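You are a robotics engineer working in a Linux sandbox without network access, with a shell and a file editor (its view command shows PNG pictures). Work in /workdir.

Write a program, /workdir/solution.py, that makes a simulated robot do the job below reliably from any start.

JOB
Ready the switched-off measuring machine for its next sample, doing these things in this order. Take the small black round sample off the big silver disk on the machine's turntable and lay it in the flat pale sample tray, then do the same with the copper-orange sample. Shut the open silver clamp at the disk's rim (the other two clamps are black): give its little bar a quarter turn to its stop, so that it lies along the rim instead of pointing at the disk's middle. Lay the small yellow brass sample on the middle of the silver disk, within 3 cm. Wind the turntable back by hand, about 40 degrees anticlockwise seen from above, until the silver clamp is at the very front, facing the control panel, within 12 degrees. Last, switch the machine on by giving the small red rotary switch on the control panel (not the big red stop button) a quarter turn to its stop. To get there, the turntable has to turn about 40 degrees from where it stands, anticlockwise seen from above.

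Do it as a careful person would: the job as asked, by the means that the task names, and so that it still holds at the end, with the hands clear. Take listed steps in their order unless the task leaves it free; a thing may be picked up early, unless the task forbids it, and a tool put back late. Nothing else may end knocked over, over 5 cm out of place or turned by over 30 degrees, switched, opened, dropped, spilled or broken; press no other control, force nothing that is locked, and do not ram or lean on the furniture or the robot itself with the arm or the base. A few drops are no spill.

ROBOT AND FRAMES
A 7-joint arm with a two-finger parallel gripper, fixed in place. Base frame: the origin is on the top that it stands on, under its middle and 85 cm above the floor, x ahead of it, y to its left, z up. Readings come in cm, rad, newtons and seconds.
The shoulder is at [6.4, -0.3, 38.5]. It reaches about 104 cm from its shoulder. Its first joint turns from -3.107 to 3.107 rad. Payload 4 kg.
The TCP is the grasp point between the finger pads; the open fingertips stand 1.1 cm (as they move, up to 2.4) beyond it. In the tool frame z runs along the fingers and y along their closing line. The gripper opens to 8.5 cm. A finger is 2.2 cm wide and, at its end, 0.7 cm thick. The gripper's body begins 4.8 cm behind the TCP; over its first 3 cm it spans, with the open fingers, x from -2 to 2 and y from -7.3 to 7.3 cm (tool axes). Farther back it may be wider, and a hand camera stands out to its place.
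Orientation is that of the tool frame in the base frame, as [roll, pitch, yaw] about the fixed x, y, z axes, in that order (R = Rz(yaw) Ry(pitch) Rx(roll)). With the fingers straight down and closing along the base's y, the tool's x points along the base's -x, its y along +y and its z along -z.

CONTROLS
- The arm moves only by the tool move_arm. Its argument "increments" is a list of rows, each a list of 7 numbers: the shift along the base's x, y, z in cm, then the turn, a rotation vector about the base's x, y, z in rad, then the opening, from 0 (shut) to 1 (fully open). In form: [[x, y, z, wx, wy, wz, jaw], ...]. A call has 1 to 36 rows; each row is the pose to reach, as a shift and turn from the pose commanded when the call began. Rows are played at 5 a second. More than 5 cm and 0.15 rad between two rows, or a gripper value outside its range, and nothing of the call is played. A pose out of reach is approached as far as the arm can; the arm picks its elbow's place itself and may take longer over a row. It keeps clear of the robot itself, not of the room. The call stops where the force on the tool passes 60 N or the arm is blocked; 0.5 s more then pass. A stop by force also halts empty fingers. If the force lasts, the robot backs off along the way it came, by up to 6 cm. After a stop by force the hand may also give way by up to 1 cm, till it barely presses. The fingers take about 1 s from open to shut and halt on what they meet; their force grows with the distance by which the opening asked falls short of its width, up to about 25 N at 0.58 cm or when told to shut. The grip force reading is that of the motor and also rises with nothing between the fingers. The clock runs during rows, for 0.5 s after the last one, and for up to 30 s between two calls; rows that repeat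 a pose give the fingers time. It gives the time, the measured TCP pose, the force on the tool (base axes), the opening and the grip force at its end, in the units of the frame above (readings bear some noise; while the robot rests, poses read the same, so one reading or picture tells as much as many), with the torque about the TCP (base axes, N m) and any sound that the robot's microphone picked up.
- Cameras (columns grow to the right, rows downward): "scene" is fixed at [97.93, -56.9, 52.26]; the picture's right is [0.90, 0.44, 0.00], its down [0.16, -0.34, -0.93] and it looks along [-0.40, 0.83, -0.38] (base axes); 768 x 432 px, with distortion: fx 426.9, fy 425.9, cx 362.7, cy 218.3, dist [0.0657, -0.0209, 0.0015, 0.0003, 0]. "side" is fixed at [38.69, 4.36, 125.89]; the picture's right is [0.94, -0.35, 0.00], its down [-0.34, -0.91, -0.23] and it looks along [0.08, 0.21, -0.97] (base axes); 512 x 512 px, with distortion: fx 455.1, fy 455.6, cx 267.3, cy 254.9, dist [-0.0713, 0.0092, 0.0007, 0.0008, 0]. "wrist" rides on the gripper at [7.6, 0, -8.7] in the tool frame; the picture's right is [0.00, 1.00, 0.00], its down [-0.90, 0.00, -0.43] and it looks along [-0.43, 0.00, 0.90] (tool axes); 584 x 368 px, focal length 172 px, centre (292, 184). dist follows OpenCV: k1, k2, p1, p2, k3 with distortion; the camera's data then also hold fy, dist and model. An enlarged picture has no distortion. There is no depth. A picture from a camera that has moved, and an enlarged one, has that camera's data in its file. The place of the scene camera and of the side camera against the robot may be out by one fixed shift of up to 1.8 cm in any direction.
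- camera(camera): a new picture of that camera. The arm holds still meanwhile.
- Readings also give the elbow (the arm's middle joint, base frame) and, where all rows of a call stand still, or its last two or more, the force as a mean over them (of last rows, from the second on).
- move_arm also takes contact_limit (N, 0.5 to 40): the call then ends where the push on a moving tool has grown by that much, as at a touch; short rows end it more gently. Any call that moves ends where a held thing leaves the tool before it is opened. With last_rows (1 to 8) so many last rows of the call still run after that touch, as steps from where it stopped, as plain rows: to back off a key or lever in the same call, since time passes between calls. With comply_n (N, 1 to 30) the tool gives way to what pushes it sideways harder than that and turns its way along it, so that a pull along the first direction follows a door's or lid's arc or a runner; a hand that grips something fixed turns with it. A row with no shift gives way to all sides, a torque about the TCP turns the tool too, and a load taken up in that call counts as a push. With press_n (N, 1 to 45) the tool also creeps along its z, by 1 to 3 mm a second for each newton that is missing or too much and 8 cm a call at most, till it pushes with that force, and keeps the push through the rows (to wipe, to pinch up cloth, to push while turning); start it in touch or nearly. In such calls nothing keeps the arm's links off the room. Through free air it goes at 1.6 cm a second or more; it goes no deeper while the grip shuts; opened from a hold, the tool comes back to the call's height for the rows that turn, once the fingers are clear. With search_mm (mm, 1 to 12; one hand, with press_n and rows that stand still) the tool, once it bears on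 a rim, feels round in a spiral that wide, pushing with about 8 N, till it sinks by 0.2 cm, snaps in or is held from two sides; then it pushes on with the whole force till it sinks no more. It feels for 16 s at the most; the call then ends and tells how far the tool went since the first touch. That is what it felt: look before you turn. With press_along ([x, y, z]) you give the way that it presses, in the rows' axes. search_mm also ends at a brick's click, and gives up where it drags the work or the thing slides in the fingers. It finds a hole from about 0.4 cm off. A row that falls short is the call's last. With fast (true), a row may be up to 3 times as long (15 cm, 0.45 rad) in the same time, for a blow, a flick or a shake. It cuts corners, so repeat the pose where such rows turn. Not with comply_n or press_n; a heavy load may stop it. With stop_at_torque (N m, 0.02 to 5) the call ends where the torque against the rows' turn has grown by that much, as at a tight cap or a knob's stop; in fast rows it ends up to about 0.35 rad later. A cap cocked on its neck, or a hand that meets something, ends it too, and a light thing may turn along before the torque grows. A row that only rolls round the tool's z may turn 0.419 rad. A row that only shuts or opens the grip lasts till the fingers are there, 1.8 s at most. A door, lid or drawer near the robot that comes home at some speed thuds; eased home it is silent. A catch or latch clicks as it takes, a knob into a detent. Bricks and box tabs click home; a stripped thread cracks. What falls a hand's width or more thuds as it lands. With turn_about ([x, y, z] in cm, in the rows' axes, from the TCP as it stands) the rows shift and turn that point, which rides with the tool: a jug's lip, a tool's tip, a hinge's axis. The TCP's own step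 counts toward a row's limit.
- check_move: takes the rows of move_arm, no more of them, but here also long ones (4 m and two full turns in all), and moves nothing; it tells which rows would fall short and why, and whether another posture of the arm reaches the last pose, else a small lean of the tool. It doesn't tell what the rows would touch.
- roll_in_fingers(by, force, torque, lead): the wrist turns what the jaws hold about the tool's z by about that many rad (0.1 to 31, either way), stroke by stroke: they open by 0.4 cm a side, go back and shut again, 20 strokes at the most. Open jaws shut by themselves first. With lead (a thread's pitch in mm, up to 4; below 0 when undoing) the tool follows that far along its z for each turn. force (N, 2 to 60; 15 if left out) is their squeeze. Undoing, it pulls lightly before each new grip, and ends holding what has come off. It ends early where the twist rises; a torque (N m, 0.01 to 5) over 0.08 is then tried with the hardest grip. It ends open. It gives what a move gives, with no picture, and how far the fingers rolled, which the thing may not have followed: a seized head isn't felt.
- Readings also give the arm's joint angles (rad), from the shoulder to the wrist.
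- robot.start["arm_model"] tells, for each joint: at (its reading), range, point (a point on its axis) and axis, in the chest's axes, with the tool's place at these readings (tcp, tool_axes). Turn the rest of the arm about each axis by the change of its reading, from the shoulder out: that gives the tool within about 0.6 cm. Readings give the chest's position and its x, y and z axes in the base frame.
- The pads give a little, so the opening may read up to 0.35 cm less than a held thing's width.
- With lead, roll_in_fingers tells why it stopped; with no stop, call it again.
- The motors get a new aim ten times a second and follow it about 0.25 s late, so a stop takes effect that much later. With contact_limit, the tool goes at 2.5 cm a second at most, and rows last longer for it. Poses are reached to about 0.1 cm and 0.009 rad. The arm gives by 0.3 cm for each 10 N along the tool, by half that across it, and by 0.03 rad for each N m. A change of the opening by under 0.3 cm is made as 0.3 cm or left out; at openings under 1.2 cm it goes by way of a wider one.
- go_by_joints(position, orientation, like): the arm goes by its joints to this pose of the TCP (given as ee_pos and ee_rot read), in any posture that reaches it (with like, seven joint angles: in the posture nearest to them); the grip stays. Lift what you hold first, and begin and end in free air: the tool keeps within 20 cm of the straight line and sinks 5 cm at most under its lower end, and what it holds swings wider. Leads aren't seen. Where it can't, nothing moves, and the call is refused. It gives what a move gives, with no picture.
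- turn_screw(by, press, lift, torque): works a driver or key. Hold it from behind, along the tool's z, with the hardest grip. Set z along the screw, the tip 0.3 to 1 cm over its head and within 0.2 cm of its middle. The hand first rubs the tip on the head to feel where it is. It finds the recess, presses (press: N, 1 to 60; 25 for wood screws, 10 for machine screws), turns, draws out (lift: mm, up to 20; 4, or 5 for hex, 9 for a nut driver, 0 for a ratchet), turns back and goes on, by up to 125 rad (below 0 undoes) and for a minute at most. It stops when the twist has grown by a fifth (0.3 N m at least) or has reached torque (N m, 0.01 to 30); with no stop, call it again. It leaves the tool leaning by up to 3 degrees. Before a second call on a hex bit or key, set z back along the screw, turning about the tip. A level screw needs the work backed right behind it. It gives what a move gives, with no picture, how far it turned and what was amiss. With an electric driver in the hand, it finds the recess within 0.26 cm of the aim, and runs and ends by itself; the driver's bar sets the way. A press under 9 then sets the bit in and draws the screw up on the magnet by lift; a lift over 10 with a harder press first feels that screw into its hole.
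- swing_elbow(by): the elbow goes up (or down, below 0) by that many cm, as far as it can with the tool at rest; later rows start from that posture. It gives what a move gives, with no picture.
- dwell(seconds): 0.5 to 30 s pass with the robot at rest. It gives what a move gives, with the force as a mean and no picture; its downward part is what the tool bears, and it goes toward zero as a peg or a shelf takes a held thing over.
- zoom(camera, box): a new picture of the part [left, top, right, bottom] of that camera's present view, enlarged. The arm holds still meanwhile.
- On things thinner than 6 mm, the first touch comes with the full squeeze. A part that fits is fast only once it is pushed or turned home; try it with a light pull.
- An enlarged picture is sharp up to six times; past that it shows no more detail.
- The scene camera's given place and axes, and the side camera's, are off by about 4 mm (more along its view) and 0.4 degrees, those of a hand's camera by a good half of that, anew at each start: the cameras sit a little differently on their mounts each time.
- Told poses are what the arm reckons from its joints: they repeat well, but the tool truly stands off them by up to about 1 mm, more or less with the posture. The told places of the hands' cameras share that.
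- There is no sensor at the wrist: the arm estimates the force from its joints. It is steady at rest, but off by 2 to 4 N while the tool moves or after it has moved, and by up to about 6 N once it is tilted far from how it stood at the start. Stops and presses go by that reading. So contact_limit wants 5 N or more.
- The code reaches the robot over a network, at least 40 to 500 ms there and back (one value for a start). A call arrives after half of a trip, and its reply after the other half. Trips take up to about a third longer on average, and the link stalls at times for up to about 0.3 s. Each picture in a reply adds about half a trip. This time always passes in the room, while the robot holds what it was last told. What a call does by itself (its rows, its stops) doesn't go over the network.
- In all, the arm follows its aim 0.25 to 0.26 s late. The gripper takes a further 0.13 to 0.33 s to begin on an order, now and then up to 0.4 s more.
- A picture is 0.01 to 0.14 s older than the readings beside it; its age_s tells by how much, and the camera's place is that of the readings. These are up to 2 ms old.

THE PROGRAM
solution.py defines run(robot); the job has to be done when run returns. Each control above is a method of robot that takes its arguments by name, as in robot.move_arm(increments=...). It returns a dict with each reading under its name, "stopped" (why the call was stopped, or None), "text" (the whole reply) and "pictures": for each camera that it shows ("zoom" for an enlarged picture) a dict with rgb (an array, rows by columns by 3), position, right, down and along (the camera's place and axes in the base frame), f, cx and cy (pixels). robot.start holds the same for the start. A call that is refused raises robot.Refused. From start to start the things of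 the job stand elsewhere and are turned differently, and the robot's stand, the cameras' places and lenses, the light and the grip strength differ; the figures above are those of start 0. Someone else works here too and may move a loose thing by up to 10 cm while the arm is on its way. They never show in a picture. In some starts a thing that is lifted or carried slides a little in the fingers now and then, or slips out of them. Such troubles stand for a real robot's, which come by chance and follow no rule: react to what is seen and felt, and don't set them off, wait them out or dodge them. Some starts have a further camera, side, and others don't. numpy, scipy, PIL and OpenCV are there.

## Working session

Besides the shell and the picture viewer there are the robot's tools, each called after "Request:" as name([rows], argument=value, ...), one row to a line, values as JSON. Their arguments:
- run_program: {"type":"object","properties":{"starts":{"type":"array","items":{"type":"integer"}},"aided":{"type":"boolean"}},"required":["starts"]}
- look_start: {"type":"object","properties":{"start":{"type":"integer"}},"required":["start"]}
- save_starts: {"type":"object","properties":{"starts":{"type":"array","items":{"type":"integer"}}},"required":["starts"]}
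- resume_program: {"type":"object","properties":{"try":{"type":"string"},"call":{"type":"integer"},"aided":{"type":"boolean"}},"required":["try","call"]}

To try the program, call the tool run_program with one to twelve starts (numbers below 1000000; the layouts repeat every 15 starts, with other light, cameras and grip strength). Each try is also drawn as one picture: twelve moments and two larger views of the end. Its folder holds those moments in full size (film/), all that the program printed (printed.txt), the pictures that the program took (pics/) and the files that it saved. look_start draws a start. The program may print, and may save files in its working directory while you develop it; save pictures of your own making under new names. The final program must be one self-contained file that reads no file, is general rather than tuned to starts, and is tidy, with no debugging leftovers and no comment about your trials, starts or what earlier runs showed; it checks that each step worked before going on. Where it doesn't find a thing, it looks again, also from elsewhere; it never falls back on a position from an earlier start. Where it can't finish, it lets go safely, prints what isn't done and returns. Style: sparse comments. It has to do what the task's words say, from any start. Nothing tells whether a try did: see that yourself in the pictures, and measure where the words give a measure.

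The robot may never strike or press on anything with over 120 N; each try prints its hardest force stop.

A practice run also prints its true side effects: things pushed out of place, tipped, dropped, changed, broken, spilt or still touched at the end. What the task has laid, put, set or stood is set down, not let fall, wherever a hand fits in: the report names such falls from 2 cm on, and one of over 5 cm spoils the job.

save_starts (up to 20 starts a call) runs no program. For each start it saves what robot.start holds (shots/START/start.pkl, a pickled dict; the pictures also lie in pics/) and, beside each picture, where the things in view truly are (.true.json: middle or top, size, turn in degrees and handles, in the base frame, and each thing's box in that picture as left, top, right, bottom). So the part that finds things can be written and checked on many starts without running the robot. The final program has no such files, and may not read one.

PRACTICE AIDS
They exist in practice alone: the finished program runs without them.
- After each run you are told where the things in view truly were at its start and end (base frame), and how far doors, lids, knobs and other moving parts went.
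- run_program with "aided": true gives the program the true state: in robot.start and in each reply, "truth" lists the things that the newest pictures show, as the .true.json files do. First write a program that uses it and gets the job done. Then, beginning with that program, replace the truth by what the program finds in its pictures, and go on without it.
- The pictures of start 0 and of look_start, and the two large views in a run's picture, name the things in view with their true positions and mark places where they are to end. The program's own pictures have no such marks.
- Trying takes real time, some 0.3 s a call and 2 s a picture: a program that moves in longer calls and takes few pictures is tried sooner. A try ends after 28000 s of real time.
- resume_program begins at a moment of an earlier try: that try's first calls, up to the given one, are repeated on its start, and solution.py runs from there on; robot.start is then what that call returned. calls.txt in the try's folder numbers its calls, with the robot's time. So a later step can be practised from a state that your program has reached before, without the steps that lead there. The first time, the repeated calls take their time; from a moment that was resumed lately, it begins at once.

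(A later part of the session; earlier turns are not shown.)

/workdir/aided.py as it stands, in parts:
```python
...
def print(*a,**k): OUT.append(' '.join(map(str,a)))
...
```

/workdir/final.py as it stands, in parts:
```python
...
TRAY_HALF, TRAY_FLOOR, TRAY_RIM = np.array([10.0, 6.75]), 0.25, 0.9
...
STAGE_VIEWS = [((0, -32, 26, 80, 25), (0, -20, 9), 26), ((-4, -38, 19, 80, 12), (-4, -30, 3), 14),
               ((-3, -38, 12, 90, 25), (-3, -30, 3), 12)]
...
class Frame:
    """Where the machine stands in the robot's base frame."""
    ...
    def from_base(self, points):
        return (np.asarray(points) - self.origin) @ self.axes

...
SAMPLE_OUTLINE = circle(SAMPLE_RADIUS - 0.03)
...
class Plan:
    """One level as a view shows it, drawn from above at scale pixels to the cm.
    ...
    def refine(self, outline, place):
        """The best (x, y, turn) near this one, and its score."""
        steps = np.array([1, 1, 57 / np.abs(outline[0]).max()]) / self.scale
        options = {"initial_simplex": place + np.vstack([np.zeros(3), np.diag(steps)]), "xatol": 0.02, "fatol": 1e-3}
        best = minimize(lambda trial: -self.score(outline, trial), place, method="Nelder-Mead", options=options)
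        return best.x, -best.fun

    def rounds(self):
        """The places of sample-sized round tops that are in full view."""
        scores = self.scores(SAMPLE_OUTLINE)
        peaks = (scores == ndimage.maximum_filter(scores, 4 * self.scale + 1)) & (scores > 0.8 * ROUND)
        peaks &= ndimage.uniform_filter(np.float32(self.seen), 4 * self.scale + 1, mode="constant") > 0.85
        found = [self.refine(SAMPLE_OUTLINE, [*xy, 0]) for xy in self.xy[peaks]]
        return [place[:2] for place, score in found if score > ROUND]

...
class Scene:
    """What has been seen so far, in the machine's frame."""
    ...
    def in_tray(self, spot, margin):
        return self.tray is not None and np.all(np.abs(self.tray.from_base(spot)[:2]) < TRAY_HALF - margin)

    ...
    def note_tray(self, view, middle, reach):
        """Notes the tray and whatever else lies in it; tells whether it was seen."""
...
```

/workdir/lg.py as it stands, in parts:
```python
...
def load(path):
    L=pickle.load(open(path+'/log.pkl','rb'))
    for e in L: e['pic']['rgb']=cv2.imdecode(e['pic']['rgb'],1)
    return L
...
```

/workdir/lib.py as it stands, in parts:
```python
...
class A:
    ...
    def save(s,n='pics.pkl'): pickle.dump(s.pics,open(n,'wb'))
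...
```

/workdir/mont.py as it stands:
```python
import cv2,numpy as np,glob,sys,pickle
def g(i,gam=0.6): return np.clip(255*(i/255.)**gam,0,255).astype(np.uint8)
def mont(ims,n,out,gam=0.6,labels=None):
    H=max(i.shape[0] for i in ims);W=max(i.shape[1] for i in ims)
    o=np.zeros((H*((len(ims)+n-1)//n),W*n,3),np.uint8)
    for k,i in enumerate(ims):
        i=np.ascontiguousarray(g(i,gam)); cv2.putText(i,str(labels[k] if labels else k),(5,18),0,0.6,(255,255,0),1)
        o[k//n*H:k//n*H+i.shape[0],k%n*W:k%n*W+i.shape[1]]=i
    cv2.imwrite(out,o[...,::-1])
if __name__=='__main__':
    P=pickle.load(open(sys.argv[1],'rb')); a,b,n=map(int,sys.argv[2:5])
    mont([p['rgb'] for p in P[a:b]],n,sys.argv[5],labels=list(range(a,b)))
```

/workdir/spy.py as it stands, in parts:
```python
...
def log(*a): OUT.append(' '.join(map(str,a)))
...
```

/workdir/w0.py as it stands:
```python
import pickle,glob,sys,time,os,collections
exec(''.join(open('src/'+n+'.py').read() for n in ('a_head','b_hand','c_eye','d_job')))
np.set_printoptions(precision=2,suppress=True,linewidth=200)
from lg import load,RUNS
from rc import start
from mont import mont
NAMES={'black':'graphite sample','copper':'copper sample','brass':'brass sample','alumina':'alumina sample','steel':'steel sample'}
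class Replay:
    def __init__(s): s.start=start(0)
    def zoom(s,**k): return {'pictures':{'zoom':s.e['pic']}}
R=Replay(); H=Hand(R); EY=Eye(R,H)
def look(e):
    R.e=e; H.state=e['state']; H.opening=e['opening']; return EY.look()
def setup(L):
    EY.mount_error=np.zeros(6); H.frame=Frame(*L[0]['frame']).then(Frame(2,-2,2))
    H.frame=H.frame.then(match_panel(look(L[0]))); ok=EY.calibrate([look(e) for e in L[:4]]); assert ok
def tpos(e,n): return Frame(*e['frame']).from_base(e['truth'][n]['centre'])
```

Request:
run_program(starts=[75,76,77,78], aided=true)

```text
start 75: the program ran to its end; ended at 453 s after 226 calls; force stops 0; side effects: sample graphite was dropped, not set down; sample brass was dropped, not set down; sample graphite doesn't lie flat; graphite sample was let fall 11 cm into its place; brass sample was let fall 5 cm into its place; picture: runs/032_start75/film.png
truly, at the start (base frame, cm): graphite sample middle [41.8, 60.0, 15.5], turned 0.0 degrees; sample tray middle [77.8, 8.1, 0.5], turned 94.0 degrees; copper sample middle [37.3, 48.7, 15.3], turned 80.0 degrees; front disk clamp middle [30.9, 48.1, 15.2], turned to 90.0 degrees (shut 0.0, open 90.0); brass sample middle [93.5, 0.8, 0.6], turned -24.0 degrees; middle of the circular disk top [41.8, 60.0, 14.8], turned -40.0 degrees; turntable middle [41.8, 60.0, 11.2], turned to -40.0 degrees (shut 0.0, open 360.0); mains switch middle [19.5, 25.7, 4.0], turned to 0.0 degrees (shut 0.0, open 90.0); arm head middle [22.0, 65.3, 44.2], slid to 0.0 (shut 0.0, open 7.2); black trigger lead middle [25.5, 63.0, 59.9]; second belt pulley middle [19.4, 49.8, 11.3], turned to 358.1 degrees (shut 0.0, open 360.0); grey probe lead middle [24.9, 64.1, 63.9]; black sensor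 lead middle [50.0, 58.0, 38.5]; blue air hose middle [-1.4, 49.7, 19.7]; grey shutter lead middle [24.8, 65.4, 63.2]; black filter lead middle [50.6, 59.2, 39.1]
truly, at the end (base frame, cm): graphite sample middle [37.2, 29.3, 4.1], turned -67.0 degrees; sample tray middle [77.8, 8.1, 0.5], turned 94.0 degrees; copper sample middle [76.7, 9.0, 0.8], turned -46.0 degrees; front disk clamp middle [30.9, 48.1, 15.2], turned to 90.0 degrees (shut 0.0, open 90.0); brass sample middle [81.6, 1.3, 0.9], turned -15.0 degrees; middle of the circular disk top [41.8, 60.0, 14.8], turned -40.0 degrees; turntable middle [41.8, 60.0, 11.2], turned to -40.0 degrees (shut 0.0, open 360.0); mains switch middle [19.5, 25.7, 4.0], turned to 0.0 degrees (shut 0.0, open 90.0); jog right key middle [42.2, 17.2, 3.5], slid to -0.0 (shut 0.0, open 0.2); jog down key middle [38.6, 15.4, 3.5], slid to -0.0 (shut 0.0, open 0.2); jog up key middle [38.6, 19.3, 3.5], slid to -0.0 (shut 0.0, open 0.2); home key middle [48.5, 16.8, 3.5], slid to -0.0 (shut 0.0, open 0.2); jog left key middle [35.0, 17.2, 3.5], slid to -0.0 (shut 0.0, open 0.2); zero key middle [53.5, 16.8, 3.5], slid to -0.0 (shut 0.0, open 0.2); speed dial middle [28.8, 18.7, 4.0], turned to 60.0 degrees (shut 0.0, open 120.0); measure key middle [58.5, 16.8, 3.5], slid to -0.0 (shut 0.0, open 0.2)
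truly, parts that move: front disk clamp turns from 0 (shut) to 90 (open) degrees: 90 at the start, 90 to 90 on the way, 90 at the end; turntable turns from 0 (shut) to 360 (open) degrees: -40 at the start, -40 to -40 on the way, -40 at the end; mains switch turns from 0 (shut) to 90 (open) degrees: 0 at the start, 0 to 0 on the way, 0 at the end; arm head slides from 0 (shut) to 72 (open) mm: 0 at the start, 0 to 0 on the way, 0 at the end; second belt pulley turns from 0 (shut) to 360 (open) degrees: 358.1 at the start, 358.1 to 358.1 on the way, 358.1 at the end; jog right key slides from 0 (shut) to 2 (open) mm: -0 at the start, -0 to -0 on the way, -0 at the end; jog down key slides from 0 (shut) to 2 (open) mm: -0 at the start, -0 to -0 on the way, -0 at the end; jog up key slides from 0 (shut) to 2 (open) mm: -0 at the start, -0 to -0 on the way, -0 at the end

start 76: the program ran to its end; ended at 311 s after 153 calls; force stops 0; side effects: none; picture: runs/032_start76/film.png
truly, at the start (base frame, cm): graphite sample middle [41.8, 60.0, 15.5], turned 0.0 degrees; sample tray middle [86.1, 5.8, 0.5], turned -117.0 degrees; copper sample middle [32.7, 65.1, 15.3], turned -95.0 degrees; front disk clamp middle [30.9, 48.1, 15.2], turned to 90.0 degrees (shut 0.0, open 90.0); brass sample middle [65.5, -10.1, 0.6], turned 30.0 degrees; middle of the circular disk top [41.8, 60.0, 14.8], turned -40.0 degrees; turntable middle [41.8, 60.0, 11.2], turned to -40.0 degrees (shut 0.0, open 360.0); mains switch middle [19.5, 25.7, 4.0], turned to 0.0 degrees (shut 0.0, open 90.0); arm head middle [22.0, 65.3, 44.2], slid to 0.0 (shut 0.0, open 7.2); black trigger lead middle [25.5, 63.0, 59.9]; grey probe lead middle [24.9, 64.1, 63.9]; grey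 shutter lead middle [24.8, 65.4, 63.2]; black sensor lead middle [50.0, 58.0, 38.5]; black filter lead middle [50.6, 59.2, 39.1]; second belt pulley middle [19.4, 49.8, 11.3], turned to 358.1 degrees (shut 0.0, open 360.0); blue air hose middle [-1.4, 49.7, 19.7]
truly, at the end (base frame, cm): graphite sample middle [85.9, 2.7, 1.0], turned -66.0 degrees; sample tray middle [86.1, 5.8, 0.5], turned -117.0 degrees; copper sample middle [81.3, 2.7, 0.8], turned -1.0 degrees; front disk clamp middle [30.9, 48.1, 15.2], turned to 90.0 degrees (shut 0.0, open 90.0); brass sample middle [42.2, 60.1, 15.4], turned 140.0 degrees; middle of the circular disk top [41.8, 60.0, 14.8], turned -40.0 degrees; turntable middle [41.8, 60.0, 11.2], turned to -40.0 degrees (shut 0.0, open 360.0); mains switch middle [19.5, 25.7, 4.0], turned to 0.0 degrees (shut 0.0, open 90.0); jog right key middle [42.2, 17.2, 3.5], slid to -0.0 (shut 0.0, open 0.2); jog down key middle [38.6, 15.4, 3.5], slid to -0.0 (shut 0.0, open 0.2); jog up key middle [38.6, 19.3, 3.5], slid to -0.0 (shut 0.0, open 0.2); home key middle [48.5, 16.8, 3.5], slid to -0.0 (shut 0.0, open 0.2); jog left key middle [35.0, 17.2, 3.5], slid to -0.0 (shut 0.0, open 0.2); zero key middle [53.5, 16.8, 3.5], slid to -0.0 (shut 0.0, open 0.2); speed dial middle [28.8, 18.7, 4.0], turned to 60.0 degrees (shut 0.0, open 120.0); measure key middle [58.5, 16.8, 3.5], slid to -0.0 (shut 0.0, open 0.2)
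truly, parts that move: front disk clamp turns from 0 (shut) to 90 (open) degrees: 90 at the start, 90 to 90 on the way, 90 at the end; turntable turns from 0 (shut) to 360 (open) degrees: -40 at the start, -40 to -40 on the way, -40 at the end; mains switch turns from 0 (shut) to 90 (open) degrees: 0 at the start, 0 to 0 on the way, 0 at the end; arm head slides from 0 (shut) to 72 (open) mm: 0 at the start, 0 to 0 on the way, 0 at the end; second belt pulley turns from 0 (shut) to 360 (open) degrees: 358.1 at the start, 358.1 to 358.1 on the way, 358.1 at the end; jog right key slides from 0 (shut) to 2 (open) mm: -0 at the start, -0 to -0 on the way, -0 at the end; jog down key slides from 0 (shut) to 2 (open) mm: -0 at the start, -0 to -0 on the way, -0 at the end; jog up key slides from 0 (shut) to 2 (open) mm: -0 at the start, -0 to -0 on the way, -0 at the end

start 77: the program ran to its end; ended at 375 s after 180 calls; force stops 0; side effects: none; picture: runs/032_start77/film.png
truly, at the start (base frame, cm): graphite sample middle [41.8, 60.0, 15.5], turned 0.0 degrees; sample tray middle [81.7, 10.0, 0.5], turned -102.0 degrees; copper sample middle [40.6, 71.3, 15.3], turned 52.0 degrees; front disk clamp middle [30.9, 48.1, 15.2], turned to 90.0 degrees (shut 0.0, open 90.0); brass sample middle [52.3, -3.8, 0.6], turned 98.0 degrees; middle of the circular disk top [41.8, 60.0, 14.8], turned -40.0 degrees; turntable middle [41.8, 60.0, 11.2], turned to -40.0 degrees (shut 0.0, open 360.0); mains switch middle [19.5, 25.7, 4.0], turned to 0.0 degrees (shut 0.0, open 90.0); black sensor lead middle [50.0, 58.0, 38.5]; black filter lead middle [50.6, 59.2, 39.1]; jog up key middle [38.6, 19.3, 3.5], slid to -0.0 (shut 0.0, open 0.2); jog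 right key middle [42.2, 17.2, 3.5], slid to -0.0 (shut 0.0, open 0.2); jog down key middle [38.6, 15.4, 3.5], slid to -0.0 (shut 0.0, open 0.2); jog left key middle [35.0, 17.2, 3.5], slid to -0.0 (shut 0.0, open 0.2)
truly, at the end (base frame, cm): graphite sample middle [81.9, 6.9, 1.0], turned -56.0 degrees; sample tray middle [81.7, 10.0, 0.5], turned -102.0 degrees; copper sample middle [77.5, 5.7, 0.8], turned -11.0 degrees; front disk clamp middle [30.9, 48.1, 15.2], turned to 90.0 degrees (shut 0.0, open 90.0); brass sample middle [41.8, 60.1, 15.4], turned 135.0 degrees; middle of the circular disk top [41.8, 60.0, 14.8], turned -40.0 degrees; turntable middle [41.8, 60.0, 11.2], turned to -40.0 degrees (shut 0.0, open 360.0); mains switch middle [19.5, 25.7, 4.0], turned to 0.0 degrees (shut 0.0, open 90.0); jog right key middle [42.2, 17.2, 3.5], slid to -0.0 (shut 0.0, open 0.2); jog down key middle [38.6, 15.4, 3.5], slid to -0.0 (shut 0.0, open 0.2); jog up key middle [38.6, 19.3, 3.5], slid to -0.0 (shut 0.0, open 0.2); jog left key middle [35.0, 17.2, 3.5], slid to -0.0 (shut 0.0, open 0.2); home key middle [48.5, 16.8, 3.5], slid to -0.0 (shut 0.0, open 0.2); zero key middle [53.5, 16.8, 3.5], slid to -0.0 (shut 0.0, open 0.2); speed dial middle [28.8, 18.7, 4.0], turned to 60.0 degrees (shut 0.0, open 120.0); measure key middle [58.5, 16.8, 3.5], slid to -0.0 (shut 0.0, open 0.2)
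truly, parts that move: front disk clamp turns from 0 (shut) to 90 (open) degrees: 90 at the start, 90 to 90 on the way, 90 at the end; turntable turns from 0 (shut) to 360 (open) degrees: -40 at the start, -40 to -40 on the way, -40 at the end; mains switch turns from 0 (shut) to 90 (open) degrees: 0 at the start, 0 to 0 on the way, 0 at the end; jog up key slides from 0 (shut) to 2 (open) mm: -0 at the start, -0 to -0 on the way, -0 at the end; jog right key slides from 0 (shut) to 2 (open) mm: -0 at the start, -0 to -0 on the way, -0 at the end; jog down key slides from 0 (shut) to 2 (open) mm: -0 at the start, -0 to -0 on the way, -0 at the end; jog left key slides from 0 (shut) to 2 (open) mm: -0 at the start, -0 to -0 on the way, -0 at the end; home key slides from 0 (shut) to 2 (open) mm: -0 at the start, -0 to -0 on the way, -0 at the end

start 78: the program ran to its end; ended at 309 s after 147 calls; force stops 0; side effects: sample brass was dropped, not set down; sample brass doesn't lie flat; brass sample was let fall 8 cm into its place; picture: runs/032_start78/film.png
truly, at the start (base frame, cm): graphite sample middle [41.8, 60.0, 15.5], turned 0.0 degrees; sample tray middle [80.4, 20.3, 0.5], turned -113.0 degrees; copper sample middle [36.6, 68.2, 15.3], turned 100.0 degrees; front disk clamp middle [30.9, 48.1, 15.2], turned to 90.0 degrees (shut 0.0, open 90.0); brass sample middle [67.3, -4.0, 0.6], turned 161.0 degrees; middle of the circular disk top [41.8, 60.0, 14.8], turned -40.0 degrees; turntable middle [41.8, 60.0, 11.2], turned to -40.0 degrees (shut 0.0, open 360.0); mains switch middle [19.5, 25.7, 4.0], turned to 0.0 degrees (shut 0.0, open 90.0); black sensor lead middle [50.0, 58.0, 38.5]; black filter lead middle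 [50.6, 59.2, 39.1]; sensor drum middle [56.0, 59.7, 29.1], turned to 0.0 degrees (shut 0.0, open 10.0); emergency stop middle [62.8, 24.7, 5.5], slid to -0.0 (shut 0.0, open 0.6); home key middle [48.5, 16.8, 3.5], slid to -0.0 (shut 0.0, open 0.2); jog right key middle [42.2, 17.2, 3.5], slid to -0.0 (shut 0.0, open 0.2); zero key middle [53.5, 16.8, 3.5], slid to -0.0 (shut 0.0, open 0.2); jog up key middle [38.6, 19.3, 3.5], slid to -0.0 (shut 0.0, open 0.2)
truly, at the end (base frame, cm): graphite sample middle [80.3, 17.1, 1.0], turned -71.0 degrees; sample tray middle [80.4, 20.3, 0.5], turned -113.0 degrees; copper sample middle [76.9, 14.1, 0.8], turned 43.0 degrees; front disk clamp middle [30.9, 48.1, 15.2], turned to 90.0 degrees (shut 0.0, open 90.0); brass sample middle [37.3, 29.3, 1.9], turned 151.0 degrees; middle of the circular disk top [41.8, 60.0, 14.8], turned -40.0 degrees; turntable middle [41.8, 60.0, 11.2], turned to -40.0 degrees (shut 0.0, open 360.0); mains switch middle [19.5, 25.7, 4.0], turned to 0.0 degrees (shut 0.0, open 90.0); jog right key middle [42.2, 17.2, 3.5], slid to -0.0 (shut 0.0, open 0.2); jog down key middle [38.6, 15.4, 3.5], slid to -0.0 (shut 0.0, open 0.2); jog up key middle [38.6, 19.3, 3.5], slid to -0.0 (shut 0.0, open 0.2); home key middle [48.5, 16.8, 3.5], slid to -0.0 (shut 0.0, open 0.2); jog left key middle [35.0, 17.2, 3.5], slid to -0.0 (shut 0.0, open 0.2); zero key middle [53.5, 16.8, 3.5], slid to -0.0 (shut 0.0, open 0.2); speed dial middle [28.8, 18.7, 4.0], turned to 60.0 degrees (shut 0.0, open 120.0); measure key middle [58.5, 16.8, 3.5], slid to -0.0 (shut 0.0, open 0.2)
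truly, parts that move: front disk clamp turns from 0 (shut) to 90 (open) degrees: 90 at the start, 90 to 90 on the way, 90 at the end; turntable turns from 0 (shut) to 360 (open) degrees: -40 at the start, -40 to -40 on the way, -40 at the end; mains switch turns from 0 (shut) to 90 (open) degrees: 0 at the start, 0 to 0 on the way, 0 at the end; sensor drum turns from 0 (shut) to 10 (open) degrees: 0 at the start, 0 to 0 on the way, 0 at the end; emergency stop slides from 0 (shut) to 6 (open) mm: -0 at the start, -0 to -0 on the way, -0 at the end; home key slides from 0 (shut) to 2 (open) mm: -0 at the start, -0 to -0 on the way, -0 at the end; jog right key slides from 0 (shut) to 2 (open) mm: -0 at the start, -0 to -0 on the way, -0 at the end; zero key slides from 0 (shut) to 2 (open) mm: -0 at the start, -0 to -0 on the way, -0 at the end
```

```bash
cd /workdir && for s in 75 76 77 78; do echo == $s; grep -E 'RESULT|TEST DROP' runs/032_start$s/log.txt | cut -c1-150 | uniq -c -w 30; done; echo; awk '/transfer copper/{f=1} f' runs/032_start75/log.txt | grep -vE 'match_tray|sightings -> \(\)' | head -40 | cut -c1-190
```

```text
== 75
      1    STOP 37 move_arm TEST DROP [ -5.02 -27.96  12.5 ] 0.0 74.4
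      1 RESULT  found black [ -3.5 -21.6   9.1] true [ -3.8 -21.3   9.8] 0
      1 RESULT black LOST the black sample isn't in sight [ -4.8 -30.7   4.1] 116
      1    STOP 114 move_arm TEST DROP [ -3.35 -30.97  11.34] 0.0 236.3
      1 RESULT  found copper [ -4.8 -25.1   9.1] true [ -4.9 -25.    9.6] 0
      1 RESULT copper ok
      1    STOP 186 move_arm TEST DROP [ 33.38 -56.94   8.32] 0.0 383.7
      1 RESULT brass LOST the brass sample isn't in sight [ 39.6 -58.7   0.9] 0
== 76
      1    STOP 33 move_arm TEST DROP [ -3.4  -31.02  11.26] 0.0 67.3
      1 RESULT  found black [ -3.9 -23.2   9.1] true [ -4.1 -23.1   9.8] 0
      1 RESULT black ok
      1    STOP 87 move_arm TEST DROP [ -1.69 -33.99  10.1 ] 0.0 190.6
      1 RESULT  found copper [ -5.7 -28.5   2.4] true [ -5.8 -28.5   2.9] 180
      1 RESULT copper ok
      1    STOP 122 move_arm TEST DROP [ -4.96 -27.99  12.42] 0.0 263.4
      1 RESULT  found brass [ -3.4 -28.5   2.4] true [ -3.4 -28.5   3. ] 0
      1 RESULT brass ok
== 77
      1    STOP 33 move_arm TEST DROP [ -3.38 -30.98  11.25] 0.0 69.2
      1 RESULT  found black [ -5.  -24.4   9.1] true [ -5.  -24.4   9.8] 0
      1 RESULT black ok
      1    STOP 95 move_arm TEST DROP [ -5.02 -27.98  12.55] 0.0 208.7
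      1 RESULT  found copper [ -5.3 -22.7   9.1] true [ -5.1 -22.7   9.6] 0
      1 RESULT copper ok
      1    STOP 148 move_arm TEST DROP [ -4.96 -28.04  12.55] 0.0 324.5
      1 RESULT  found brass [ -4.3 -29.3   2.4] true [ -4.1 -29.4   3. ] 0
      1 RESULT brass ok
== 78
      1    STOP 35 move_arm TEST DROP [ -3.34 -30.96  11.31] 0.0 71.0
      1 RESULT  found black [ -5.2 -25.8   9.1] true [ -5.3 -25.8   9.8] 0
      1 RESULT black ok
      1    STOP 71 move_arm TEST DROP [ -3.39 -30.98  11.25] 0.0 152.1
      1 RESULT  found copper [ -4.7 -23.9   9.1] true [ -4.8 -23.9   9.6] 0
      1 RESULT copper ok
      1    STOP 108 move_arm TEST DROP [ -3.78 -26.46  14.88] 0.0 240.2
      1 RESULT brass LOST the brass sample isn't in sight [ -4.7 -30.7   1.9] 94

transfer copper -> None #165 t=341.9 (77.7s)
RESULT copper ok
  sightings -> ((2.04,brass,[ 51.63 -59.2    0.  ])) #168 t=347.1 (0.3s)
 find_sample brass [ 51.62 -59.16   0.  ] -> [ 51.63 -59.2    0.  ] #168 t=347.1 (2.3s)
  plan_pinch -> [ 50.95 -59.2    2.55   0.57  42.  ] #168 t=347.1 (0.2s)
    round [ 51.67 -59.21   0.  ] 0.81
    round [ 51.61 -59.23   0.  ] 0.89
   STOP 175 move_arm stopped in row 7: the held thing left the tool; the commanded pose is now the measured one [ 46.96 -59.3    7.34] 0.0 360.4
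 pick brass -> False #175 t=360.4 (5.5s)
  sightings -> ((2.15,brass,[ 50.21 -59.52   0.  ])) #178 t=364.5 (0.3s)
 find_sample brass [ 51.63 -59.2    0.  ] -> [ 50.21 -59.52   0.  ] #178 t=364.5 (2.0s)
  plan_pinch -> [ 49.53 -59.53   2.55   0.36  42.  ] #178 t=364.5 (0.2s)
    round [ 50.23 -59.52   0.  ] 0.84
    round [ 50.19 -59.54   0.  ] 0.92
 pick brass -> True #185 t=378.4 (5.0s)
   STOP 186 move_arm TEST DROP [ 33.38 -56.94   8.32] 0.0 383.7
  sightings -> ((1.95,copper,[ 34.9  -50.94   0.25])) #189 t=388.1 (0.4s)
  sightings -> ((1.98,copper,[ 34.91 -50.98   0.25]),(0.20,brass,[ 22.02 -44.25   3.8 ])) #191 t=391.1 (0.5s)
  sightings -> ((2.18,copper,[ 34.87 -51.02   0.25]),(-0.22,brass,[ 20.41 -43.15   3.8 ])) #193 t=394.4 (1.1s)
  sightings -> ((1.44,copper,[ 34.9  -50.93   0.25])) #195 t=397.9 (0.8s)
  sightings -> ((1.89,copper,[ 34.84 -50.98   0.25])) #197 t=400.9 (0.7s)
  sightings -> ((1.54,copper,[ 34.84 -51.01   0.25])) #199 t=404.4 (0.7s)
  sightings -> ((0.18,black,[-18.36  17.14   9.1 ])) #219 t=449.4 (0.2s)
RESULT brass LOST the brass sample isn't in sight [ 39.6 -58.7   0.9] 0
withdraw -> None #220 t=452.6 (1.3s)
frame [42.03 60.02 -0.08] [ 0.01  0.05 -0.23 -0.04 -0.03  0.04] strangers [array([ 6.27, -3.16,  0.25]), array([3.08, 3.21, 0.25]), array([7.63, 4.02, 0.25])] samples {'copper': array([ 34.8
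```

```bash
cd /workdir && awk '/TEST DROP/{f=1} f' runs/032_start75/log.txt | grep -vE 'match_tray' | head -14 | cut -c1-170; cat lg.py | head -20; cat > x4.py <<'EOF'
import pickle,cv2,numpy as np
from PIL import Image, ImageDraw
def L(d): return pickle.load(open(f'runs/{d}/log.pkl','rb'))
def im(e,g=0.6):
    a=cv2.imdecode(e['pic']['rgb'],1); return Image.fromarray(np.uint8(255*(a/255)**g))
sel=[]
A=L('032_start75'); B=L('032_start78')
print([(e['n'],e['tag'][:6]) for e in A if 36<e['n']<75]); print([(e['n'],e['tag'][:6]) for e in B if 107<e['n']<125])
EOF
python x4.py
```

```text
   STOP 37 move_arm TEST DROP [ -5.02 -27.96  12.5 ] 0.0 74.4
  sightings -> ((1.22,copper,[ -4.57 -11.48  14.8 ]),(0.83,black,[ -3.52 -21.6    9.1 ])) #40 t=79.2 (0.7s)
  sightings -> () #42 t=81.9 (0.3s)
  sightings -> () #44 t=84.4 (0.2s)
  sightings -> ((0.95,copper,[ -4.54 -11.42  14.8 ])) #46 t=87.3 (0.3s)
  sightings -> ((1.32,copper,[ -4.51 -11.4   14.8 ])) #48 t=89.4 (0.2s)
  sightings -> ((1.69,copper,[ -4.6  -11.34  14.8 ])) #51 t=103.8 (0.2s)
  sightings -> ((0.14,black,[-18.4  17.1   9.1])) #54 t=111.6 (0.2s)
  sightings -> () #56 t=115.9 (1.0s)
  sightings -> ((2.16,brass,[ 51.57 -59.17   0.  ])) #58 t=119.5 (0.8s)
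  sightings -> ((2.27,brass,[ 51.62 -59.2    0.  ])) #60 t=122.6 (0.7s)
  sightings -> () #62 t=125.9 (0.7s)
  sightings -> () #64 t=130.1 (1.7s)
 find_sample black [ -5.28 -26.98   0.  ] -> [ -3.52 -21.6    9.1 ] #64 t=130.1 (33.7s)
import pickle,cv2,numpy as np,glob
from mont import *
def load(path):
    L=pickle.load(open(path+'/log.pkl','rb'))
    for e in L: e['pic']['rgb']=cv2.imdecode(e['pic']['rgb'],1)
    return L
RUNS=sorted(glob.glob('runs/013_start*')+glob.glob('runs/014_start*'))
[(40, 'find_s'), (42, 'find_s'), (44, 'find_s'), (46, 'find_s'), (48, 'find_s'), (51, 'find_s'), (54, 'find_s'), (56, 'find_s'), (58, 'find_s'), (60, 'find_s'), (62, 'find_s'), (64, 'find_s'), (66, 'pick'), (68, 'pick')]
[(112, 'find_s'), (114, 'find_s'), (116, 'find_s'), (118, 'find_s'), (121, 'find_s'), (124, 'find_s')]
```

```bash
cd /workdir && awk '/TEST DROP/{f=1} f' runs/032_start75/log.txt | grep -vE 'match_tray' | sed -n 15,26p | cut -c1-170; cat >> x4.py <<'EOF'
ns=[e['n'] for e in A if 68<e['n']<90]; print(ns)
sel=[e for e in A if e['n'] in ns[:3]]+[e for e in B if e['n'] in (112,114,116)]+[e for e in A if e['n'] in (66,68,189)]
S=Image.new('RGB',(1590,1000))
for i,e in enumerate(sel):
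    p=im(e); p.thumbnail((528,332)); S.paste(p,(i%3*530,i//3*333)); ImageDraw.Draw(S).text((i%3*530+3,i//3*333+3),str(e['n']),fill=(255,255,0))
S.save('/tmp/edge.png')
EOF
python x4.py | tail -1
```

```text
RESULT  found black [ -3.5 -21.6   9.1] true [ -3.8 -21.3   9.8] 0
  plan_pinch -> [ -3.35 -22.6   11.53  99.88  50.  ] #64 t=130.1 (0.2s)
    round [ -3.54 -21.8    9.1 ] 0.47
    round [ -3.63 -21.35   9.1 ] 0.60
   STOP 71 move_arm stopped in row 9: the held thing left the tool; the commanded pose is now the measured one [ -2.46 -28.31  17.56] 2.76 146.3
 pick black -> False #72 t=147.6 (8.0s)
  sightings -> ((1.22,copper,[ -4.57 -11.45  14.8 ])) #75 t=152.0 (0.6s)
  sightings -> () #77 t=154.7 (0.2s)
  sightings -> () #79 t=156.9 (0.1s)
  sightings -> ((1.12,copper,[ -4.54 -11.41  14.8 ])) #81 t=159.7 (0.2s)
  sightings -> ((1.33,copper,[ -4.51 -11.41  14.8 ])) #84 t=164.4 (0.2s)
  sightings -> ((1.71,copper,[ -4.6  -11.34  14.8 ])) #87 t=177.6 (0.2s)
[75, 77, 79, 81, 84, 87]
```

View /tmp/edge.png

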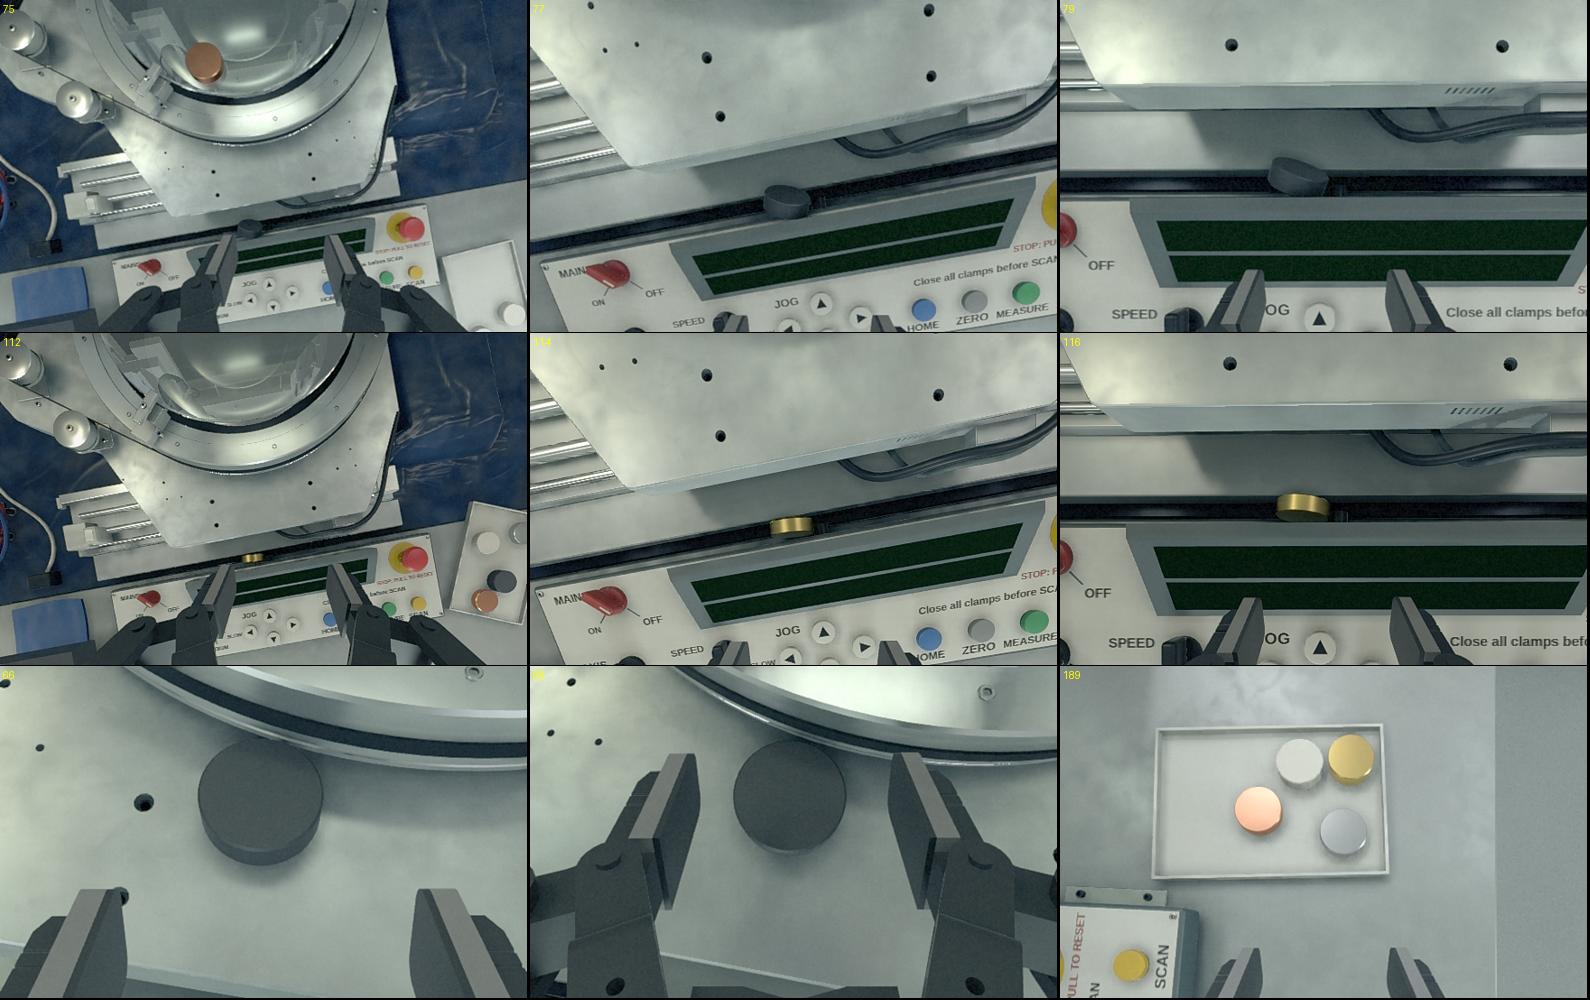

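```bash
cd /workdir && cat > x5.py <<'EOF'
from w0 import *
L=load('runs/032_start75')
def lk(e):
    H.frame=Frame(*e['frame']); EY.mount_error=e['err']; return look(e)
sc=Scene()
for e in L:
    if e['tag'] in('survey','find_tray') and e['n']<186:
        v=lk(e); mid=sc.tray.origin if sc.tray else np.array([36,-52,0.])
        sc.samples={'copper':tpos(e,'copper sample')*[1,1,0]}
        if sc.note_tray(v,mid,13):
            P=Plan(v,sc.tray.origin,12,TRAY_FLOOR+1.1,10)
            print(e['n'],[(sc.tray.from_base([*xy,0])[:2].round(1).tolist(),round(P.refine(SAMPLE_OUTLINE,[*xy,0])[1],2)) for xy in P.rounds()],len(sc.strangers))
EOF
python x5.py
cat > x6.py <<'EOF'
from w0 import *
from PIL import Image
rows=[]
for d in ('032_start75','032_start76','032_start77','032_start78'):
    for e in load('runs/'+d):
        H.frame=Frame(*e['frame']); EY.mount_error=e['err']; H.state=e['state']
        if np.abs(H.pose-STAGE_VIEWS[2][0]).max()<1:
            v=look(e); P=Plan(v,np.array([-3,-30.8]),13,3.3,10); c=len(P.rgb)//2
            im=np.uint8(255*(P.rgb[c-30:c+30][::-1]/255).clip(0,1)**.5); im[30,::10]=255
            rows.append(cv2.resize(im,None,fx=3,fy=3)); print(d,e['n'],np.sqrt(P.rgb[c-4:c+5].mean((0,2)))[::10].round(1))
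Image.fromarray(np.vstack(rows)).save('/tmp/gap.png')
EOF
python x6.py
```

```text
14 [([6.3, -3.2], np.float64(0.61)), ([3.1, 3.2], np.float64(0.85))] 2
16 [([7.5, 4.0], np.float64(0.38)), ([6.1, -3.2], np.float64(0.65)), ([3.1, 3.1], np.float64(0.87))] 3
155 [([7.6, 3.8], np.float64(0.34)), ([6.1, -3.1], np.float64(0.64)), ([3.1, 3.2], np.float64(0.85)), ([-8.3, 8.1], np.float64(0.35))] 3
165 [([7.6, 3.8], np.float64(0.36)), ([6.3, -3.1], np.float64(0.65)), ([3.1, 3.2], np.float64(0.83)), ([-0.9, -1.0], np.float64(0.81))] 3
032_start75 44 [4.3 4.7 4.5 3.7 3.  2.8 2.7 2.7 2.8 2.8 2.7 2.7 2.7 2.6 3.  2.7 2.6 2.6 2.6 2.5 2.6 2.4 2.6 2.7 2.8 3.1 3.7]
032_start75 79 [4.5 5.  4.8 4.2 3.3 3.  2.9 2.8 2.8 3.2 5.4 5.5 5.  4.6 2.7 2.9 2.8 2.6 2.7 2.7 2.5 2.6 2.8 2.8 2.9 3.4 3.9]
032_start75 208 [4.2 4.7 4.4 3.4 3.  2.8 2.5 2.7 2.6 2.8 5.  5.2 4.9 4.3 2.6 2.5 2.5 2.4 2.5 2.7 2.5 2.5 2.5 2.6 2.6 3.1 3.6]
032_start78 116 [3.5 3.9 3.7 3.  2.7 2.5 2.5 2.5 2.5 2.4 5.9 9.4 9.6 5.1 2.3 2.3 2.4 2.4 2.4 2.4 2.4 2.5 2.5 2.6 2.8 3.2 3.7]
```

View /tmp/gap.png

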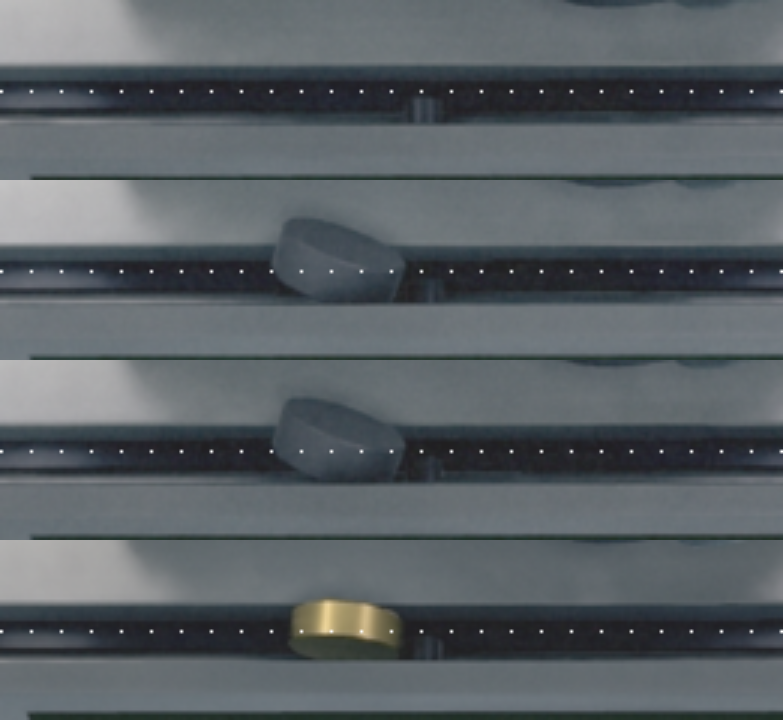

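```bash
cd /workdir && cat > x7.py <<'EOF'
from w0 import *
from multiprocessing import Pool
def one(d):
    out=[]
    try: L=load(d)
    except Exception: return out
    for e in L:
        if e['tag'] in('survey','find_tray') and 'sample tray' in e['truth'] and e['cam']=='wrist' and 'ee_pos' in e['state']:
            H.frame=Frame(*e['frame']); EY.mount_error=e['err']; v=look(e); sc=Scene(); mid=tpos(e,'sample tray')
            if sc.note_tray(v,mid,3):
                P=Plan(v,sc.tray.origin,12,TRAY_FLOOR+1.1,10)
                T={k:tpos(e,n)[:2] for k,n in NAMES.items() if n in e['truth']}
                for xy in P.rounds():
                    if sc.in_tray(np.array([*xy,0]),2):
                        t=sc.tray.from_base([*xy,0])[:2]; k=[k for k,p in T.items() if np.linalg.norm(p-xy)<1]
                        out.append((d[5:],e['n'],k[0] if k else '?',round(P.refine(SAMPLE_OUTLINE,[*xy,0])[1],2),t.round(1).tolist()))
    return out
if __name__=='__main__':
    ds=[os.path.dirname(p) for p in sorted(glob.glob('runs/0[123]*_start*/log.pkl'))][-70:]
    with Pool(6) as p: O=sum(p.map(one,ds),[])
    print(len(ds),len(O))
    corner=[o for o in O if abs(o[4][0])>7 and abs(o[4][1])>3.4]
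    print('corner',len(corner),sorted((float(o[3]),o[2]) for o in corner)[::max(1,len(corner)//25)],max(o[3] for o in corner))
    rest=sorted((o for o in O if o not in corner),key=lambda o:o[3])
    print([ (o[0],o[1],o[2],float(o[3]),o[4]) for o in rest[:14]])
EOF
timeout 550 python x7.py
```

```text
69 688
corner 26 [(0.31, '?'), (0.32, '?'), (0.32, '?'), (0.33, '?'), (0.33, '?'), (0.33, '?'), (0.33, '?'), (0.33, '?'), (0.33, '?'), (0.34, '?'), (0.34, '?'), (0.34, '?'), (0.34, '?'), (0.34, '?'), (0.34, '?'), (0.34, '?'), (0.35, '?'), (0.35, '?'), (0.35, '?'), (0.35, '?'), (0.36, '?'), (0.36, '?'), (0.36, '?'), (0.37, '?'), (0.38, '?'), (0.39, '?')] 0.39
[('018_start40', 36, '?', 0.32, [7.6, 3.4]), ('018_start41', 69, '?', 0.33, [7.0, 3.5]), ('019_start45', 106, '?', 0.33, [7.0, 3.3]), ('024_start71', 62, '?', 0.33, [6.9, 3.8]), ('025_start72', 107, '?', 0.33, [6.9, 3.9]), ('031_start306', 16, '?', 0.33, [7.0, 3.8]), ('017_start30', 76, '?', 0.34, [7.6, 3.4]), ('017_start30', 85, '?', 0.34, [7.0, 3.5]), ('017_start37', 62, '?', 0.34, [7.0, 3.8]), ('018_start41', 62, '?', 0.34, [7.0, 3.4]), ('022_start56', 73, '?', 0.34, [7.0, 3.8]), ('025_start72', 16, '?', 0.34, [7.5, 3.1]), ('017_start30', 14, '?', 0.35, [7.0, 3.1]), ('018_start41', 76, '?', 0.35, [7.0, 3.4])]
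```

```bash
cd /workdir && cat >> x7.py <<'EOF'
    real=[o for o in O if min(np.linalg.norm(np.array(o[4])-s*np.array(p)) for s in(1,-1) for p in((6.2,-3.2),(3.1,3.2)))<0.6]
    print('usual places',len(real),np.quantile([o[3] for o in real],[0,.01,.05,.5]))
    print('other',[(o[2],float(o[3]),o[4]) for o in sorted(O,key=lambda o:o[3]) if o not in real and 0.37<o[3]<0.55])
EOF
timeout 550 python x7.py | tail -2
```

```text
usual places 470 [0.43 0.49 0.57 0.83]
other [('?', 0.38, [7.9, 4.0]), ('?', 0.39, [-7.3, -4.0]), ('steel', 0.48, [-7.0, 3.1]), ('steel', 0.51, [-6.9, 2.9])]
```

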